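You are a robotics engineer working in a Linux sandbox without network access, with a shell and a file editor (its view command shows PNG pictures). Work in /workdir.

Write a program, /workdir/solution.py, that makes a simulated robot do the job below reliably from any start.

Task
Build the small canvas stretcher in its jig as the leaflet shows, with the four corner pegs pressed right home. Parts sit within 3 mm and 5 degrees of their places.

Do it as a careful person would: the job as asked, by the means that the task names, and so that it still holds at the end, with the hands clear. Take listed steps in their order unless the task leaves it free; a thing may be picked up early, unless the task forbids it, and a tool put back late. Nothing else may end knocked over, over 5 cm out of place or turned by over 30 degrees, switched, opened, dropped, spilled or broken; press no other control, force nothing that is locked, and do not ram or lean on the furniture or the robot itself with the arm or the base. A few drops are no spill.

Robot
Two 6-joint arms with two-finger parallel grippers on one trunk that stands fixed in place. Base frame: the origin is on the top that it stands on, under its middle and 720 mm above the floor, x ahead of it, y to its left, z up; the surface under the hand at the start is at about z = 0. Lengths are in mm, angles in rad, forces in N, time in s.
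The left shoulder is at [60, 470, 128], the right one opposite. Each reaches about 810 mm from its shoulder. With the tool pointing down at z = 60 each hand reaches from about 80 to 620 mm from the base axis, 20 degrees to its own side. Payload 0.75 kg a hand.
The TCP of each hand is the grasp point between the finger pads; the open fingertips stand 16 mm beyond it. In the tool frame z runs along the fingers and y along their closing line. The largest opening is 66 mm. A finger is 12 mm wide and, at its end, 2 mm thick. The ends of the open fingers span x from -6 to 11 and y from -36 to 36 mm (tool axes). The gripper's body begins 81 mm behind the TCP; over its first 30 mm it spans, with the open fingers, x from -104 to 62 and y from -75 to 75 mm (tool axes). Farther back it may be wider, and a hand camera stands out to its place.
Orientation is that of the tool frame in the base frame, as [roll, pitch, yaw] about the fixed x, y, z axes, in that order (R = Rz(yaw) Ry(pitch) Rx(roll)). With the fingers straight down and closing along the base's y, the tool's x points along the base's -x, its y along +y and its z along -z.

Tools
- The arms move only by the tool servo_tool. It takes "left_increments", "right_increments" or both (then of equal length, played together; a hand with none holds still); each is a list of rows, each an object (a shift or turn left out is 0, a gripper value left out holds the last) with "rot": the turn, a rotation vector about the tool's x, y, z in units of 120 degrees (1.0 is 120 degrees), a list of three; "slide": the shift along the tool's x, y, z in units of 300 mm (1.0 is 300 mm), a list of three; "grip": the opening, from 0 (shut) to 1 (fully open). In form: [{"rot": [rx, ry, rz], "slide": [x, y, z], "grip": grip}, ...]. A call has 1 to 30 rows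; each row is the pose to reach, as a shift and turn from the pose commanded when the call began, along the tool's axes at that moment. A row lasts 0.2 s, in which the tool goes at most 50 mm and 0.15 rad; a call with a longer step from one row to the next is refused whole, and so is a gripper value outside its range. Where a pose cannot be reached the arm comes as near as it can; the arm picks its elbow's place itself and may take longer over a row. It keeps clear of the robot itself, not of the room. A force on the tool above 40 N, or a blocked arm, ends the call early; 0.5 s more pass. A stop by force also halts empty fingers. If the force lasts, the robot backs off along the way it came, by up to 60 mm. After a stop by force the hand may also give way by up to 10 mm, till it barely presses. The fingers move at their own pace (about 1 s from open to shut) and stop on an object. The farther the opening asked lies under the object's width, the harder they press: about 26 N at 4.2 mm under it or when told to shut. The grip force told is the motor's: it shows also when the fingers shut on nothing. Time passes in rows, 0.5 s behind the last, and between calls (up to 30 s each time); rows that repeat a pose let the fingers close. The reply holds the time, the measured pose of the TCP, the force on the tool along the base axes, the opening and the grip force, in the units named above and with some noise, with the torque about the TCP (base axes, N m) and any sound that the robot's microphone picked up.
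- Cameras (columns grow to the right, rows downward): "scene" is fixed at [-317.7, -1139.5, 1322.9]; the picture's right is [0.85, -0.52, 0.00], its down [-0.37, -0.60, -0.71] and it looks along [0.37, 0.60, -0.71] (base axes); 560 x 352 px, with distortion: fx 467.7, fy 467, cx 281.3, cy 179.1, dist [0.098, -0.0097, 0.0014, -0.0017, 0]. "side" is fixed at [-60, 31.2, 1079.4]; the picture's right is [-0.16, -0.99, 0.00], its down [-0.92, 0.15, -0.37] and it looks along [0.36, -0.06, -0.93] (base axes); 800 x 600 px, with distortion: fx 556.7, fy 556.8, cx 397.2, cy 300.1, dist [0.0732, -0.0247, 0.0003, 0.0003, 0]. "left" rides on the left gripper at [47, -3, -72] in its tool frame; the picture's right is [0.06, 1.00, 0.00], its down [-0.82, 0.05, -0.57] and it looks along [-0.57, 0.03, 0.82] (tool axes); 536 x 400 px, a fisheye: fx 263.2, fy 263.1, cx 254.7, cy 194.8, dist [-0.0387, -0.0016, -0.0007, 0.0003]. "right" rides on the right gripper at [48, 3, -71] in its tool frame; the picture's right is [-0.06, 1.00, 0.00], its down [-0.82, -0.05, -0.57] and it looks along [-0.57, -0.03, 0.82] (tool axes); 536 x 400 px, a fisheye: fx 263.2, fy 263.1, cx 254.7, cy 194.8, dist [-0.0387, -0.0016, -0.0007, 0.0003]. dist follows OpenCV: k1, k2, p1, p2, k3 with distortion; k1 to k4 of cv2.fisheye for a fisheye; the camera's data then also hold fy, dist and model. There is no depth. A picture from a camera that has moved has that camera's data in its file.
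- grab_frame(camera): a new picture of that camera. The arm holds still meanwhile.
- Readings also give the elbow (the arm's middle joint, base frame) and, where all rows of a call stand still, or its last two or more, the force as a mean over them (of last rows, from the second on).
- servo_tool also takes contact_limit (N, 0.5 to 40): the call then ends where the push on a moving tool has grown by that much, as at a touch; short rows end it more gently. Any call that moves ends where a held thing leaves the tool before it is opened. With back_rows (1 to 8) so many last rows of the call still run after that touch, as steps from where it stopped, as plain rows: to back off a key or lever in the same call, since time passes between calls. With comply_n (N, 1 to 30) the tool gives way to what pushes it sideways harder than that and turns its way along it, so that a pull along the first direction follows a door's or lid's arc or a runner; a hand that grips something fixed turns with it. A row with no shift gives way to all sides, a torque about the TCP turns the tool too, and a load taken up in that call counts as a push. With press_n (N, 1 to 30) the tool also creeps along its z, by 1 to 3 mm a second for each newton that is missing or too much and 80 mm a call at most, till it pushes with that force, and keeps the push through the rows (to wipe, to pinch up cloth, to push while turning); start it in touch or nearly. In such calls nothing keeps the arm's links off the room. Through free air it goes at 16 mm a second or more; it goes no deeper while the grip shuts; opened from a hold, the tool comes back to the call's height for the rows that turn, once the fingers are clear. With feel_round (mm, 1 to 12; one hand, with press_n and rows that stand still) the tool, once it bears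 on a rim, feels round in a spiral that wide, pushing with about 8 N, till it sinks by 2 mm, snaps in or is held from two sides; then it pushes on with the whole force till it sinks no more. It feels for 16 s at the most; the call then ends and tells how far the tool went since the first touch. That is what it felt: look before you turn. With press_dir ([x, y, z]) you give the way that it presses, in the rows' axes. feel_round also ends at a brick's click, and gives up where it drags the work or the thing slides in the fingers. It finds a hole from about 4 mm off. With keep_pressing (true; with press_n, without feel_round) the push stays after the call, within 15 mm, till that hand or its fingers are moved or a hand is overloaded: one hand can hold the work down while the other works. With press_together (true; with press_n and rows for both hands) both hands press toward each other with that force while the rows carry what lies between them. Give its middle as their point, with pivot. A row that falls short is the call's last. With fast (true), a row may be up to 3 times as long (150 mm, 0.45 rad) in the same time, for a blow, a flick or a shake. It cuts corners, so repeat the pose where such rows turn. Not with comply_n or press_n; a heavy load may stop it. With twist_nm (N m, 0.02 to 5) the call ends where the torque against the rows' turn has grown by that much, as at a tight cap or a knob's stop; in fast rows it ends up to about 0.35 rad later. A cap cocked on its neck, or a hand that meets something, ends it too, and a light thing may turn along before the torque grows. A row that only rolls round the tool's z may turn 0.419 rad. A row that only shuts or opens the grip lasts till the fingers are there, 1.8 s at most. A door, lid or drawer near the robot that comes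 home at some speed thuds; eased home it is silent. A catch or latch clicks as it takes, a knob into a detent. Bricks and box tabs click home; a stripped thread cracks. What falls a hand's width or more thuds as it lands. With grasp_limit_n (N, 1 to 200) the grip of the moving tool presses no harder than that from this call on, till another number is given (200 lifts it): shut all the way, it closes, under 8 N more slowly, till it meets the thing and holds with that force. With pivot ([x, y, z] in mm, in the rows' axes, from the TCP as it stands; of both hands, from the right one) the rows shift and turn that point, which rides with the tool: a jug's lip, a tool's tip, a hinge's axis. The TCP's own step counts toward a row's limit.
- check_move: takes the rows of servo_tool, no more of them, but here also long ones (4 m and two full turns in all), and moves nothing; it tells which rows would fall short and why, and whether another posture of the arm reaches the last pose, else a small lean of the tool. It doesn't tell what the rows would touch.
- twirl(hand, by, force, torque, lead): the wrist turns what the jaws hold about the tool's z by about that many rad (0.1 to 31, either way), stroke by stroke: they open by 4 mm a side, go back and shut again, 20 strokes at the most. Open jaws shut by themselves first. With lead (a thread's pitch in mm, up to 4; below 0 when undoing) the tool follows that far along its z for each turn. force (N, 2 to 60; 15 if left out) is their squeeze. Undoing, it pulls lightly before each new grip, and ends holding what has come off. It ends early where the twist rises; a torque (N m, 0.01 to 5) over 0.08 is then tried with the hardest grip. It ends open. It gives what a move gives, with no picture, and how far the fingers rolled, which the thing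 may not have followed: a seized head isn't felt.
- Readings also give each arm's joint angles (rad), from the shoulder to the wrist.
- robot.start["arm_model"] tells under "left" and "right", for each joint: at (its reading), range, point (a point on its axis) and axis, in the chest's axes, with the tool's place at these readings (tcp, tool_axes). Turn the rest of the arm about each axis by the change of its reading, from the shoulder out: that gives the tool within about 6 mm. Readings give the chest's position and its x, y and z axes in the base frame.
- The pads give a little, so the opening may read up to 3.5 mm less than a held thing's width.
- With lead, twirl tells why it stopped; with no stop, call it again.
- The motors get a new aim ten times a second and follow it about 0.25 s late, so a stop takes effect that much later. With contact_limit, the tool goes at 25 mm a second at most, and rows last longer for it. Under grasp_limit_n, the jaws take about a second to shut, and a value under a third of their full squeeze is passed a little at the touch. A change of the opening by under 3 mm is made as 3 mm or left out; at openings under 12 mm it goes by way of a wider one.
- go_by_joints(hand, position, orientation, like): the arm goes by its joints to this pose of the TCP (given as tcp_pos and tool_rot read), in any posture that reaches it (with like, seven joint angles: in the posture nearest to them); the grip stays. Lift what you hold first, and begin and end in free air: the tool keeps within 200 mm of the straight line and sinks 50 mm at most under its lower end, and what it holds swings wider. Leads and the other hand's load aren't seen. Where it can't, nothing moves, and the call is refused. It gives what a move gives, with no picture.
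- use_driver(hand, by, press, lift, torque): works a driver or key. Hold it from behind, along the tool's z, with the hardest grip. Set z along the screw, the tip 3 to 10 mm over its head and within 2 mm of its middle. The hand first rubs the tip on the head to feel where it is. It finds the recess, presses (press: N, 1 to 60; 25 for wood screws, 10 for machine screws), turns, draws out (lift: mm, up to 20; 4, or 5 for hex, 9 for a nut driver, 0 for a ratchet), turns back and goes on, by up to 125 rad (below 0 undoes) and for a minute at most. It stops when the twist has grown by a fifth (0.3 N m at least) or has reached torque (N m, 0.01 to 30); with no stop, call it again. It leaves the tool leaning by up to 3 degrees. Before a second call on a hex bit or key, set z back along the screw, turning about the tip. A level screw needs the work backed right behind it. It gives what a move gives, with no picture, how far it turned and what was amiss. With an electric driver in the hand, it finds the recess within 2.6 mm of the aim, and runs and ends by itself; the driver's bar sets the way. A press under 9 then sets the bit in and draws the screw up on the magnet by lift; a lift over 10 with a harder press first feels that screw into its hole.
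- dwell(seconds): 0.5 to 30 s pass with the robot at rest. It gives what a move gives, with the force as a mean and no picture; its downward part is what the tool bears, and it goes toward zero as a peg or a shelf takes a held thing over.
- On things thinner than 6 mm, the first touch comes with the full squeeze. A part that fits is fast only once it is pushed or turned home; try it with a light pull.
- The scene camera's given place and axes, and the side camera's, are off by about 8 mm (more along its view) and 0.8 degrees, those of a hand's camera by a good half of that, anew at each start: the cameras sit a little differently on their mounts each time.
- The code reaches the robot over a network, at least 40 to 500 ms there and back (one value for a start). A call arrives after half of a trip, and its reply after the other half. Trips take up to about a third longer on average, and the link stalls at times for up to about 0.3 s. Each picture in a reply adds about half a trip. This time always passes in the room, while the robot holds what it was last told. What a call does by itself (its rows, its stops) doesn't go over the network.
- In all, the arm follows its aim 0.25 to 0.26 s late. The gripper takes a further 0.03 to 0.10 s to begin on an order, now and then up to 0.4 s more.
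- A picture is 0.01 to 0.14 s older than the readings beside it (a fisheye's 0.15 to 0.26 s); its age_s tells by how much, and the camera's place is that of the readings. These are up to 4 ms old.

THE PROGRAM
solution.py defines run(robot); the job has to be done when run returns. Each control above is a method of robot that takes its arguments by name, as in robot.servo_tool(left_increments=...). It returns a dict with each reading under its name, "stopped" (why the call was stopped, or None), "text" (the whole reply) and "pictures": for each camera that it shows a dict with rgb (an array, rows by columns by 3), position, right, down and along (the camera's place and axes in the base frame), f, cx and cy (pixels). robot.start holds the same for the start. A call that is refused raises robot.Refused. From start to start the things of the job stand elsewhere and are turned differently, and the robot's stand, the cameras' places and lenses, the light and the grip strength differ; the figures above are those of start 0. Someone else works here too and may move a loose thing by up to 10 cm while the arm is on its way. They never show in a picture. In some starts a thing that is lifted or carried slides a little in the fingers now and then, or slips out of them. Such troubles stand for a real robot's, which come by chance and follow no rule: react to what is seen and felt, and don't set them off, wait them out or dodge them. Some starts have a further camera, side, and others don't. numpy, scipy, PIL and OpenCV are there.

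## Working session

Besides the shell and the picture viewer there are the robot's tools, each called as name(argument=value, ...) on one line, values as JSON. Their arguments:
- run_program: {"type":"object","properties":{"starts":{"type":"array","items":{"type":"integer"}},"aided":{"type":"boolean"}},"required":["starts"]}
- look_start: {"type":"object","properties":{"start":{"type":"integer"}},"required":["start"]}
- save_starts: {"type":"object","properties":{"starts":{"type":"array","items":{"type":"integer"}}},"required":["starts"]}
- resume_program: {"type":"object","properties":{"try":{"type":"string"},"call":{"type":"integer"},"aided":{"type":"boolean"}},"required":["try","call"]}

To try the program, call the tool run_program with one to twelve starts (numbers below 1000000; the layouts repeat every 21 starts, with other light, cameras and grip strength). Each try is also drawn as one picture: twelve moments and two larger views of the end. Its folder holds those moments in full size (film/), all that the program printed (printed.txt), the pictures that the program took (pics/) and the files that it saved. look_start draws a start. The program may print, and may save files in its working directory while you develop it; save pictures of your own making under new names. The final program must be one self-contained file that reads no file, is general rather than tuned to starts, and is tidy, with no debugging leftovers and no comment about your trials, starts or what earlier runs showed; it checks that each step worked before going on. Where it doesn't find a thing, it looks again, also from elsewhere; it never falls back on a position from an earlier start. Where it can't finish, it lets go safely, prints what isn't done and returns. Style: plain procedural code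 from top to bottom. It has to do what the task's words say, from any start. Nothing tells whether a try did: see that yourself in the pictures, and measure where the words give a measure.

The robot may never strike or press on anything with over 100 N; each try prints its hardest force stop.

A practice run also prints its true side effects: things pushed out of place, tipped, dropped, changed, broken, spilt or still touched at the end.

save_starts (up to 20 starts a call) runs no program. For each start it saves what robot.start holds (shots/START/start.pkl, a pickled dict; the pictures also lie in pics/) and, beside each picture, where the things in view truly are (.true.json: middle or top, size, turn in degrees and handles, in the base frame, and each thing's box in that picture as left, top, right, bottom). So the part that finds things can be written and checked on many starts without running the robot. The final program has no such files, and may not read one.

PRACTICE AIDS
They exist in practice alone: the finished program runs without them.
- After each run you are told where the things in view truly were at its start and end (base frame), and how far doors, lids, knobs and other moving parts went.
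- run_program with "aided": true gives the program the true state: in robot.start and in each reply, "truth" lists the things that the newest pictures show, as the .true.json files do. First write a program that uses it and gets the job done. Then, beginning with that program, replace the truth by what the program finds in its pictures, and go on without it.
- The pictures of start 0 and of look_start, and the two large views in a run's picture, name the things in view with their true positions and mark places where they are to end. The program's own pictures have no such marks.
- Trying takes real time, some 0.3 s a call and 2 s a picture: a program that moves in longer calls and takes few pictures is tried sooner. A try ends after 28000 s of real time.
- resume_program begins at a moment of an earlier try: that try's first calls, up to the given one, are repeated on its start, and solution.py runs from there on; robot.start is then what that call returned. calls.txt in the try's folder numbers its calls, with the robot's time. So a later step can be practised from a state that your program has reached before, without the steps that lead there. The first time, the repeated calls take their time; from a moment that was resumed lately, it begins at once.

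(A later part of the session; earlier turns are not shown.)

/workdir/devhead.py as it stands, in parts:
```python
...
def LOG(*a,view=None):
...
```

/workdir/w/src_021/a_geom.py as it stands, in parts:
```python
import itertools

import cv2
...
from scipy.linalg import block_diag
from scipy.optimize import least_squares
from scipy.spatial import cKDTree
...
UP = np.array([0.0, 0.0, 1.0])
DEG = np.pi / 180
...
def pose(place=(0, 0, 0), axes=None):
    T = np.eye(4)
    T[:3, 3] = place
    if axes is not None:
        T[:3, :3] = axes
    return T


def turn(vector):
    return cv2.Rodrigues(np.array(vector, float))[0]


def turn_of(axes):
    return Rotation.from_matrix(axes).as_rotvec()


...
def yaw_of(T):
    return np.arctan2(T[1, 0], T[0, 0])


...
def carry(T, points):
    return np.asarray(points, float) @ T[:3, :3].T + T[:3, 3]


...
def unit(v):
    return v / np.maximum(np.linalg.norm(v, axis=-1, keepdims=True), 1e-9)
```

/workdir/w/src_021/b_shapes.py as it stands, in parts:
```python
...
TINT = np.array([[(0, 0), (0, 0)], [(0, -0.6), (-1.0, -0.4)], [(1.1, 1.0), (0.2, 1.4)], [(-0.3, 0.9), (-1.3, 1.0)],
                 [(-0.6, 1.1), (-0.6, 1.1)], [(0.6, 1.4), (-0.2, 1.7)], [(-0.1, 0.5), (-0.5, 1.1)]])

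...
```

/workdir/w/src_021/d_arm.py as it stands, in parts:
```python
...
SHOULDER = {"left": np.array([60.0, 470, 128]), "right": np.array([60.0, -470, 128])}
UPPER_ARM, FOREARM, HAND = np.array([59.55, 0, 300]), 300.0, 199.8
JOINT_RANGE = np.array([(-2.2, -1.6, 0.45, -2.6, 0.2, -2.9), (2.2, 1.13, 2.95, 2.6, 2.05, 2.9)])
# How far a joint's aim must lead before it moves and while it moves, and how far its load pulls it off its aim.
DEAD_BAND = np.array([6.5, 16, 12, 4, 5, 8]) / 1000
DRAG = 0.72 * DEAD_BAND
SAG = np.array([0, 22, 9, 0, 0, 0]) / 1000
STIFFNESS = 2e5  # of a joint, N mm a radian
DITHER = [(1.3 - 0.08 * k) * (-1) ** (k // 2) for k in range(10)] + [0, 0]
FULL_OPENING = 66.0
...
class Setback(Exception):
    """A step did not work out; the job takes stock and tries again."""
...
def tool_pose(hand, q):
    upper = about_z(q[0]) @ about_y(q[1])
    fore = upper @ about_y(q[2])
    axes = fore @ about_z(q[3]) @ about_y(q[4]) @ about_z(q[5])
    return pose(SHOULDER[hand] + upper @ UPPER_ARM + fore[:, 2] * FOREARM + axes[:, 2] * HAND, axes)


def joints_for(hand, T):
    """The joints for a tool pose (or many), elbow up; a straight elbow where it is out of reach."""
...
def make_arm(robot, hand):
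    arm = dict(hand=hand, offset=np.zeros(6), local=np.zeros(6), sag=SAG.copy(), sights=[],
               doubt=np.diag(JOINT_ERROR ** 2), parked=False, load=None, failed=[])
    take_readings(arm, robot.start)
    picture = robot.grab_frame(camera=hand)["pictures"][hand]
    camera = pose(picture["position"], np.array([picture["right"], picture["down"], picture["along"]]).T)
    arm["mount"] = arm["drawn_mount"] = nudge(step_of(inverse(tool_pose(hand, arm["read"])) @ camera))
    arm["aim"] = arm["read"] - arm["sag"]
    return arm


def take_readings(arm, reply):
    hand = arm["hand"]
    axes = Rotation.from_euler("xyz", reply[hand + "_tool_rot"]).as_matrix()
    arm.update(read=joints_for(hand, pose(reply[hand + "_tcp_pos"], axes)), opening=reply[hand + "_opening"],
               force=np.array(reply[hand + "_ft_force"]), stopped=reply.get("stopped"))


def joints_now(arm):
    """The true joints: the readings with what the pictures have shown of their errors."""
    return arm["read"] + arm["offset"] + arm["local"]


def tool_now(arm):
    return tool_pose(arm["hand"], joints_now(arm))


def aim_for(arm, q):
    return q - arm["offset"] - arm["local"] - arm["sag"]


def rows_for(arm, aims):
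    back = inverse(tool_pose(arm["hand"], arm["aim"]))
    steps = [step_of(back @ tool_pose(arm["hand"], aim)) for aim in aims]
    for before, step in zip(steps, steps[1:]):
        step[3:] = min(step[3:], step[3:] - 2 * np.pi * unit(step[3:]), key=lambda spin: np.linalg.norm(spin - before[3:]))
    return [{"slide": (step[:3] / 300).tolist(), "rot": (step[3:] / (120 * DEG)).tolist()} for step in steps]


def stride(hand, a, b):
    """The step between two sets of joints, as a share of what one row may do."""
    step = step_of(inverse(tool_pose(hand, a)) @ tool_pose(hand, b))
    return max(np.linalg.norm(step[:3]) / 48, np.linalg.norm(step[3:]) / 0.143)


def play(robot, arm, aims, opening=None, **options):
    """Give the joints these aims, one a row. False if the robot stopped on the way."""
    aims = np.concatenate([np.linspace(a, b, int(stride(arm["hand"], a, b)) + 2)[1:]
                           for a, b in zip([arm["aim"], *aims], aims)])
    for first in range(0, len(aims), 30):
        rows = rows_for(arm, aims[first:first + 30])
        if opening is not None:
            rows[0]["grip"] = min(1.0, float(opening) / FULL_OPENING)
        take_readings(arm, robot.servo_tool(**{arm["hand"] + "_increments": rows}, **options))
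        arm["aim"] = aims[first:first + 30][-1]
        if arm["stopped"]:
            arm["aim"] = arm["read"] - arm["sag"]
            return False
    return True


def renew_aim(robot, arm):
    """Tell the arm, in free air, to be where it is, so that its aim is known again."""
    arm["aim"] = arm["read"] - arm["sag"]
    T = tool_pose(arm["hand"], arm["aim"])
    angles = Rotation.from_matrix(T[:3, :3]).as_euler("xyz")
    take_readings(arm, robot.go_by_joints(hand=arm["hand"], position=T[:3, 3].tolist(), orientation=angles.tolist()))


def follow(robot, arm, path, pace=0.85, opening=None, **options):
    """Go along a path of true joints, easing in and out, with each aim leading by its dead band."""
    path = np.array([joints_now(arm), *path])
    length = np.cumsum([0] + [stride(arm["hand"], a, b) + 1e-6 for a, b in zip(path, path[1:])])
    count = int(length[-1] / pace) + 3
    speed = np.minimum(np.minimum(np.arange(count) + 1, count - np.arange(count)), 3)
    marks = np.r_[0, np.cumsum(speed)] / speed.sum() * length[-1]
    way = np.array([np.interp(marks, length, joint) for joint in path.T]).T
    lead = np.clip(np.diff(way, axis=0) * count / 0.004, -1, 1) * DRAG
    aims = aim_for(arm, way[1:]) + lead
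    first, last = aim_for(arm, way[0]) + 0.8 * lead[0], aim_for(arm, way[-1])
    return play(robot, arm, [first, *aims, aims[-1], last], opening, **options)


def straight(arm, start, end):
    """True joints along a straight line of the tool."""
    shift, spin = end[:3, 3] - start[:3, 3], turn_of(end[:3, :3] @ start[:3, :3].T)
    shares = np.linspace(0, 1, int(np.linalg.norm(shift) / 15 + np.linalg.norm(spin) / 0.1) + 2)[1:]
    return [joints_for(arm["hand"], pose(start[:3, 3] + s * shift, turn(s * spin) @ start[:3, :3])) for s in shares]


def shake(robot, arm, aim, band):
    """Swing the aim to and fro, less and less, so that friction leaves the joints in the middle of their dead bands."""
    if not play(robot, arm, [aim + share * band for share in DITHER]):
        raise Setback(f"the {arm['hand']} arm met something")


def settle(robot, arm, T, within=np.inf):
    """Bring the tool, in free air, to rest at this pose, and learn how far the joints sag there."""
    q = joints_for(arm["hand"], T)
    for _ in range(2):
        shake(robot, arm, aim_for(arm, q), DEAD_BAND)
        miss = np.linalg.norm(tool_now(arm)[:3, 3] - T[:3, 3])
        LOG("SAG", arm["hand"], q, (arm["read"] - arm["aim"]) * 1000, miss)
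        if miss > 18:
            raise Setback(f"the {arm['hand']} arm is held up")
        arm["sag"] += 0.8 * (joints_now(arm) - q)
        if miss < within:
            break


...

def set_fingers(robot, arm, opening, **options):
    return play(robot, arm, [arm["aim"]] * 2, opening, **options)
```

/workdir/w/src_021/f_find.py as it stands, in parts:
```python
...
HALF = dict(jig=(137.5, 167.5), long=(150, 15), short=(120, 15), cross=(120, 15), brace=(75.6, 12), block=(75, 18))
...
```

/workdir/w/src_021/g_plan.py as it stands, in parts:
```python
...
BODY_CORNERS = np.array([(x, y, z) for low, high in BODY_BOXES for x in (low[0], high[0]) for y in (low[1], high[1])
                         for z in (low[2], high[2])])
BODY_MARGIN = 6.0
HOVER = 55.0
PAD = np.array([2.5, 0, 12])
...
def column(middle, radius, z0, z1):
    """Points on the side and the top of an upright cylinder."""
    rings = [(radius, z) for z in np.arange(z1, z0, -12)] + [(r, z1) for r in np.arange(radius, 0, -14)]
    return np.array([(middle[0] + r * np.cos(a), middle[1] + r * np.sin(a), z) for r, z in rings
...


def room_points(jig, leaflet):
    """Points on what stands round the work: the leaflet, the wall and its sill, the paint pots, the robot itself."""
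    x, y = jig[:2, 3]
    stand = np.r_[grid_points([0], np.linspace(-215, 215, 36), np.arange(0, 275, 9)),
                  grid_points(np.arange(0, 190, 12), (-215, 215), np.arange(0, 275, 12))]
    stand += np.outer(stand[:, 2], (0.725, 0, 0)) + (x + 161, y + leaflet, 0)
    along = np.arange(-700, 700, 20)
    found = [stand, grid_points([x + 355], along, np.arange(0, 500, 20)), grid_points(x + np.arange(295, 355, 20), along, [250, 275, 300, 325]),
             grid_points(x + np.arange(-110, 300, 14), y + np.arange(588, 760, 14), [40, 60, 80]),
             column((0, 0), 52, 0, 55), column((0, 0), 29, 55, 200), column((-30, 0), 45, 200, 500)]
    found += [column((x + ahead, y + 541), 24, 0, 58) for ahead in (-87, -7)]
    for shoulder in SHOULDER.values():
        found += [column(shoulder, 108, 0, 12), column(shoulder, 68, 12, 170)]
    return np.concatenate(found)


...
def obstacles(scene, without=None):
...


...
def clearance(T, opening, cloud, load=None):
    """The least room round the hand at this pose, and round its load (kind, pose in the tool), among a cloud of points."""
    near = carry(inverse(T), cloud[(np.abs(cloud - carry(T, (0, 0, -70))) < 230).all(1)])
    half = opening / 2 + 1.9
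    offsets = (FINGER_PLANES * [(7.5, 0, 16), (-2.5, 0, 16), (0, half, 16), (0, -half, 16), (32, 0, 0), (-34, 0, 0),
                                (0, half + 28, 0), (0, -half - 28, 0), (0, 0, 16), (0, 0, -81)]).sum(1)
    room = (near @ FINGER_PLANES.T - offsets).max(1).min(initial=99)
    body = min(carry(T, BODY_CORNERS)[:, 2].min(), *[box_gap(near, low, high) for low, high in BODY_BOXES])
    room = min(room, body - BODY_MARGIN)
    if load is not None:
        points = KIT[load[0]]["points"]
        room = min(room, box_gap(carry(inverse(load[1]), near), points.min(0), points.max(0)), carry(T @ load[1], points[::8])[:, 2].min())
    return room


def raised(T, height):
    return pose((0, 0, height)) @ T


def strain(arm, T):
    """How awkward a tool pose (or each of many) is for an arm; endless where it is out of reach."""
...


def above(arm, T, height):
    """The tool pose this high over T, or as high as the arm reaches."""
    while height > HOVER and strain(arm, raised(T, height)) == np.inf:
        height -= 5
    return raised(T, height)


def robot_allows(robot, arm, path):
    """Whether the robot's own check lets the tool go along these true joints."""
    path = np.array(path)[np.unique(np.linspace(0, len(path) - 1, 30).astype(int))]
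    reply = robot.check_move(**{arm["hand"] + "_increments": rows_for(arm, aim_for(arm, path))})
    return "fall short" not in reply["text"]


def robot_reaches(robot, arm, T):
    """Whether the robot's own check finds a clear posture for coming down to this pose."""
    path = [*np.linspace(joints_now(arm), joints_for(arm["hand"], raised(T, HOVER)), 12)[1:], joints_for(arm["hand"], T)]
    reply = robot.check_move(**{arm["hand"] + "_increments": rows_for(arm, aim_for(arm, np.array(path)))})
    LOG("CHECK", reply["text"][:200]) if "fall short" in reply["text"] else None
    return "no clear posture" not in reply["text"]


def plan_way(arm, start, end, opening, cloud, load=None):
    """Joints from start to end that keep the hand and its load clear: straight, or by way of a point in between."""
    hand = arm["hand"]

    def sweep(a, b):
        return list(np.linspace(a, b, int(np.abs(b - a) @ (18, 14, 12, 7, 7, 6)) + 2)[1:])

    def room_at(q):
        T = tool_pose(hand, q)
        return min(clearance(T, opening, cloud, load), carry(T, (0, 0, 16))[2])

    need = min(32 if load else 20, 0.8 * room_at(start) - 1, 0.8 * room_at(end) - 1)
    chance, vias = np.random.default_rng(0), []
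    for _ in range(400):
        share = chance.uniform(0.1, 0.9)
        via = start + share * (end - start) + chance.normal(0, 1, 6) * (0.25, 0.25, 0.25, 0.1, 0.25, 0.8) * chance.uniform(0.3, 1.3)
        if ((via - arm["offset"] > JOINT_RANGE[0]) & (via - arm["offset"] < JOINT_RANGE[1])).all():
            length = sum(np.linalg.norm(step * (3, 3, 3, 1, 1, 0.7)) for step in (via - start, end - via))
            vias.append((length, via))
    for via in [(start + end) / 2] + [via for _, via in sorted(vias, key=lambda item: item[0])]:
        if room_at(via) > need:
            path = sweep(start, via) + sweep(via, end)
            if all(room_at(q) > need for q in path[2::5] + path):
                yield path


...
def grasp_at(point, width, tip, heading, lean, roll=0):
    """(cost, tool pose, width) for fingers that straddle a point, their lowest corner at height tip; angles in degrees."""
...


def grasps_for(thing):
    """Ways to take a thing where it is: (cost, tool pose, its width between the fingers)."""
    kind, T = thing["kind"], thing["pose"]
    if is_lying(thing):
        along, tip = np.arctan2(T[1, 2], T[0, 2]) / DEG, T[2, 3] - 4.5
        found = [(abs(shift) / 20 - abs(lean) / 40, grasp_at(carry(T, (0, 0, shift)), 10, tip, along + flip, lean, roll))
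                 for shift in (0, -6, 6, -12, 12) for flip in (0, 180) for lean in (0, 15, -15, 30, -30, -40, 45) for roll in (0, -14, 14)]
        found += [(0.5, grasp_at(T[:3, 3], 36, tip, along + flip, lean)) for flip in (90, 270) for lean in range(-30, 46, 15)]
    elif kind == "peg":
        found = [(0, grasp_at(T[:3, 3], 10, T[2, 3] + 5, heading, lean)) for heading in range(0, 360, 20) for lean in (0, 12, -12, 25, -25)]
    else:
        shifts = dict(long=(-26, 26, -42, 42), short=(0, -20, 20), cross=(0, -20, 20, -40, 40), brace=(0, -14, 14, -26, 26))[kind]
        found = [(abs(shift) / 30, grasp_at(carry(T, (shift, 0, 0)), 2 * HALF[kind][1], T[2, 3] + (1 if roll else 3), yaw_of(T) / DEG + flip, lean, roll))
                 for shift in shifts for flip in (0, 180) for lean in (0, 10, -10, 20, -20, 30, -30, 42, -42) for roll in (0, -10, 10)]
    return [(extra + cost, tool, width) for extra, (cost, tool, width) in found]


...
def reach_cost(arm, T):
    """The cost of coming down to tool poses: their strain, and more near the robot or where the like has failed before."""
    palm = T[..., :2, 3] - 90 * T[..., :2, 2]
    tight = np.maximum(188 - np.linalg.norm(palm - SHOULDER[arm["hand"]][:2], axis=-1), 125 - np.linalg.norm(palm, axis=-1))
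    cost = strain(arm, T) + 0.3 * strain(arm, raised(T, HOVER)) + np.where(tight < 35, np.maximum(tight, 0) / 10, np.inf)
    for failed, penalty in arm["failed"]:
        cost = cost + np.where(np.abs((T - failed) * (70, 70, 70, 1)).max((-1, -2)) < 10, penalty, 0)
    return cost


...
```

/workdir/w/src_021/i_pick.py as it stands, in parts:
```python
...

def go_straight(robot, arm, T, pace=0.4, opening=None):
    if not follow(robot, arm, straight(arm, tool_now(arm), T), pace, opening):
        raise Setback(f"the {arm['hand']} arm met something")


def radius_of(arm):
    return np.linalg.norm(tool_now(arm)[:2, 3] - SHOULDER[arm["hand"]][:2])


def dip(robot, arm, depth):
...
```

```bash
cd /workdir; cp -r src w/src_021b; python3 - <<'E'
import re
def sub(f,a,b,n=1):
    s=open(f).read(); assert s.count(a)>=1,(f,a); assert n!=1 or s.count(a)==1,(f,a,s.count(a)); open(f,'w').write(s.replace(a,b))
# ---- geom
sub('src/a_geom.py','import itertools\n','import contextlib\nimport itertools\nimport re\n')
sub('src/a_geom.py','import least_squares','import least_squares, linprog')
sub('src/b_shapes.py','[(-0.1, 0.5), (-0.5, 1.1)]])','[(-0.4, 0.9), (-0.4, 0.9)]])')
# ---- arm
f='src/d_arm.py'
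sub(f,'''# How far a joint's aim must lead before it moves and while it moves, and how far its load pulls it off its aim.
''','''# How far a joint's aim must lead before it moves, and while it moves.
''')
sub(f,'SAG = np.array([0, 22, 9, 0, 0, 0]) / 1000\n','')
sub(f,'sag=SAG.copy(), sights=[],','sag=np.zeros(6), sights=[],')
sub(f,'parked=False, load=None, failed=[])','parked=False, load=None, failed=[], snapped=False)')
sub(f,'''    arm["aim"] = arm["read"] - arm["sag"]
    return arm
''','''    arm["aim"] = resting_aim(arm)
    return arm
''')
sub(f,'''               force=np.array(reply[hand + "_ft_force"]), stopped=reply.get("stopped"))
''','''               force=np.array(reply[hand + "_ft_force"]), snapped=arm["snapped"] or "snap" in reply.get("text", ""))
''')
sub(f,'''    return q - arm["offset"] - arm["local"] - arm["sag"]
''','''    """The aims that bring the joints to these true angles, against the readings' errors and the arm's weight."""
    reach = np.sin(q[..., 1]) * UPPER_ARM[2] + np.cos(q[..., 1]) * UPPER_ARM[0] + np.sin(q[..., 1] + q[..., 2]) * FOREARM
    sag = np.multiply.outer(reach, (0, 4.2e-5, 0.8e-5, 0, 0, 0)) + (0, 0, 0.007, 0, 0, 0) + arm["sag"]
    return q - arm["offset"] - arm["local"] - sag


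def resting_aim(arm):
    return aim_for(arm, joints_now(arm))
''')
s=open(f).read()
a=s.index('def play('); b=s.index('def renew_aim(')
s=s[:a]+'''def play(robot, arm, aims, opening=None):
    """Give the joints these aims, one a row."""
    aims = np.concatenate([np.linspace(a, b, int(stride(arm["hand"], a, b)) + 2)[1:]
                           for a, b in zip([arm["aim"], *aims], aims)])
    for first in range(0, len(aims), 30):
        rows = rows_for(arm, aims[first:first + 30])
        if opening is not None:
            rows[0]["grip"] = min(1.0, float(opening) / FULL_OPENING)
        reply = robot.servo_tool(**{arm["hand"] + "_increments": rows})
        take_readings(arm, reply)
        arm["aim"] = aims[first:first + 30][-1]
        if reply["stopped"] or "out of reach" in reply["text"]:
            arm["aim"] = resting_aim(arm)
            raise Setback(reply["stopped"] or f"the {arm['hand']} arm fell short of its aim")


'''+s[b:]
open(f,'w').write(s)
sub(f,'''    arm["aim"] = arm["read"] - arm["sag"]
    T = tool_pose(arm["hand"], arm["aim"])''','''    arm["sag"] = np.zeros(6)
    arm["aim"] = resting_aim(arm)
    T = tool_pose(arm["hand"], arm["aim"])''')
sub(f,'def follow(robot, arm, path, pace=0.85, opening=None, **options):','def follow(robot, arm, path, pace=0.85, opening=None):')
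sub(f,'    return play(robot, arm, [first, *aims, aims[-1], last], opening, **options)','    play(robot, arm, [first, *aims, aims[-1], last], opening)')
s=open(f).read()
a=s.index('def straight('); b=s.index('def shake(')
s=s[:a]+'''def go_straight(robot, arm, T, pace=0.4, opening=None):
    start = tool_now(arm)
    shift, spin = T[:3, 3] - start[:3, 3], turn_of(T[:3, :3] @ start[:3, :3].T)
    shares = np.linspace(0, 1, int(np.linalg.norm(shift) / 15 + np.linalg.norm(spin) / 0.1) + 2)[1:]
    poses = np.array([pose(start[:3, 3] + share * shift, turn(share * spin) @ start[:3, :3]) for share in shares])
    follow(robot, arm, joints_for(arm["hand"], poses), pace, opening)


'''+s[b:]
open(f,'w').write(s)
sub(f,'''    if not play(robot, arm, [aim + share * band for share in DITHER]):
        raise Setback(f"the {arm['hand']} arm met something")
''','''    play(robot, arm, [aim + share * band for share in DITHER])
''')
sub(f,'''        arm["sag"] += 0.8 * (joints_now(arm) - q)
''','''        arm["sag"] = np.clip(0.8 * arm["sag"] + 0.5 * (joints_now(arm) - q), -DEAD_BAND, DEAD_BAND)
''')
sub(f,'''def set_fingers(robot, arm, opening, **options):
    return play(robot, arm, [arm["aim"]] * 2, opening, **options)''','''def set_fingers(robot, arm, opening):
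    play(robot, arm, [arm["aim"]] * 2, opening)''')

# ---- plan
f='src/g_plan.py'
sub(f,'found += [column(shoulder, 108, 0, 12), column(shoulder, 68, 12, 170)]','found += [column(shoulder, 108, 0, 72), column(shoulder, 68, 72, 170)]')
sub(f,'(0, -half - 28, 0), (0, 0, 16), (0, 0, -81)])','(0, -half - 28, 0), (0, 0, 14), (0, 0, -81)])')
s=open(f).read()
a=s.index('def above('); b=s.index('def robot_allows(')
s=s[:a]+'''def above(scene, arm, T, height):
    """The tool pose this high over T, or as high as the arm reaches and has room."""
    cloud = obstacles(scene, arm["load"])
    while height > HOVER and (strain(arm, raised(T, height)) == np.inf or clearance(raised(T, height), arm["opening"], cloud) < 12):
        height -= 5
    return raised(T, height)


'''+s[b:]
a=s.index('def robot_reaches('); b=s.index('def plan_way(')
s=s[:a]+'''def robot_reaches(robot, arm, T):
    """Whether the robot's own check lets the tool come down to this pose, with some millimetres to spare."""
    inward, centreward = (np.r_[7 * unit(spot - T[:2, 3]), -2] for spot in (SHOULDER[arm["hand"]][:2], (0, 0)))
    poses = np.array([raised(T, HOVER)] + [pose(shift) @ T for shift in (-inward, centreward, inward)])
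    ends = joints_for(arm["hand"], poses)
    path = np.r_[np.linspace(joints_now(arm), ends[0], 12)[1:], ends[1:]]
    text = robot.check_move(**{arm["hand"] + "_increments": rows_for(arm, aim_for(arm, path))})["text"]
    short = re.search(r"fall short: rows? ([\\d, ]+)", text)
    LOG("CHECK", text[:130]) if short else None
    return not short or ("no clear posture" not in text and int(short[1].split(",")[0]) < 10)


'''+s[b:]
open(f,'w').write(s)
sub(f,'''    need = min(32 if load else 20, 0.8 * room_at(start) - 1, 0.8 * room_at(end) - 1)
''','''    first, last = (min(room, 0.8 * room) - 1 for room in (room_at(start), room_at(end)))
''')
sub(f,'''    for via in [(start + end) / 2] + [via for _, via in sorted(vias, key=lambda item: item[0])]:
        if room_at(via) > need:
            path = sweep(start, via) + sweep(via, end)
            if all(room_at(q) > need for q in path[2::5] + path):
                yield path
''','''    for widening, via in itertools.product((1.5, 0), [(start + end) / 2] + [via for _, via in sorted(vias, key=lambda item: item[0])]):
        path = sweep(start, via) + sweep(via, end)
        steps = np.arange(len(path))
        needs = np.minimum(np.minimum(first + widening * steps, last + widening * steps[::-1]), 32 if load else 20)
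        if all(room_at(path[k]) > needs[k] for k in (*steps[len(path) // 2::5], *steps)):
            yield path
''')
sub(f,'''        found += [(0.5, grasp_at(T[:3, 3], 36, tip, along + flip, lean)) for flip in (90, 270) for lean in range(-30, 46, 15)]
''','''        found += [(0.5 + abs(shift) / 2, grasp_at(T[:3, 3] + shift * np.cross(UP, T[:3, 2]), 36, tip, along + flip, lean))
                  for shift in (0, -4, 4) for flip in (90, 270) for lean in range(-30, 46, 15)]
''')
sub(f,'''        found = [(abs(shift) / 30, grasp_at(carry(T, (shift, 0, 0)), 2 * HALF[kind][1], T[2, 3] + (1 if roll else 3), yaw_of(T) / DEG + flip, lean, roll))
                 for shift in shifts for flip in (0, 180) for lean in (0, 10, -10, 20, -20, 30, -30, 42, -42) for roll in (0, -10, 10)]
''','''        found = [(abs(shift) / 30, grasp_at(np.array([shift, 0]), 2 * HALF[kind][1], 1 if roll else 3, flip, lean, roll))
                 for shift in shifts for flip in (0, 180) for lean in (0, 10, -10, 20, -20, 30, -30, 42, -42) for roll in (0, -10, 10)]
        found = [(extra, (cost, T @ tool, width)) for extra, (cost, tool, width) in found]
''')
sub(f,'''    palm = T[..., :2, 3] - 90 * T[..., :2, 2]
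    tight = np.maximum(188 - np.linalg.norm(palm - SHOULDER[arm["hand"]][:2], axis=-1), 125 - np.linalg.norm(palm, axis=-1))
    cost = strain(arm, T) + 0.3 * strain(arm, raised(T, HOVER)) + np.where(tight < 35, np.maximum(tight, 0) / 10, np.inf)
''','''    corners = HAND_CORNERS @ np.swapaxes(T[..., :3, :3], -1, -2) + T[..., None, :3, 3]
    base = np.hypot(np.linalg.norm(corners[..., :2] - SHOULDER[arm["hand"]][:2], axis=-1), np.maximum(corners[..., 2] - 40, 0))
    tight = np.maximum(150 - base, 75 - np.linalg.norm(corners[..., :2], axis=-1)).max(-1)
    cost = strain(arm, T) + 0.3 * strain(arm, raised(T, HOVER)) + np.where(tight < 42, np.maximum(tight, 0) / 10, np.inf)
''')
sub(f,'BODY_MARGIN = 6.0\n','HAND_CORNERS = np.r_[BODY_CORNERS[:8], BODY_CORNERS[16:], [(0, 0, 16), (0, -60, -30), (0, 60, -30)]]\nBODY_MARGIN = 6.0\n')
E
sed -n '/^def stopovers/,$p' src/g_plan.py | head -5; cat t3.py
```

```text
def stopovers(scene, thing, cloud, lying):
    """Free places (cost, pose) where a part can wait for a new grasp, on the table or the cross bar; the best first."""
    kind, jig = thing["kind"], scene["things"][0]["pose"]
    spots = grid_points(np.arange(60, 600, 40), jig[1, 3] + np.arange(-480, 481, 40), [0])
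    if kind != "peg":
import dev
from dev import *
dev.LOG=lambda *a:0
for i in map(int,sys.argv[1:]):
    arms,jig,V=pickle.load(open(f'w/cal{i}.pkl','rb'))
    scene=pickle.load(open(f'w/scene{i}.pkl','rb')); out=[]; t0=time.time(); scene['arms']=arms; lf=scene['room'][:1116,1].mean()-jig[1,3]; scene['room']=room_points(jig,lf)
    for a in arms: a.update(failed=[],load=None)
    scene['things'][0]['seated']=True
    for kind in ('long','short','cross','peg','brace'):
      try:
        n=0
        while open_places(scene,kind) and n<14:
            n+=1; m=next_move(scene,kind); m['thing']['pose']=m['goal']; m['thing']['seated']=m['seating']
            lean=lambda T:np.degrees(np.arccos(-T[2,2]*.99999))
            out.append('%s %s c%.1f l%d/%d%s'%(kind[:2],m['arm']['hand'][0],m['cost'],lean(m['pick']),lean(m['put']),'' if m['seating'] else '>%d,%d,%d'%tuple(m['goal'][:3,3])))
      except Setback as e: out.append(str(e))
    print(i,'t%.0f'%(time.time()-t0),' | '.join(out),flush=True)
```

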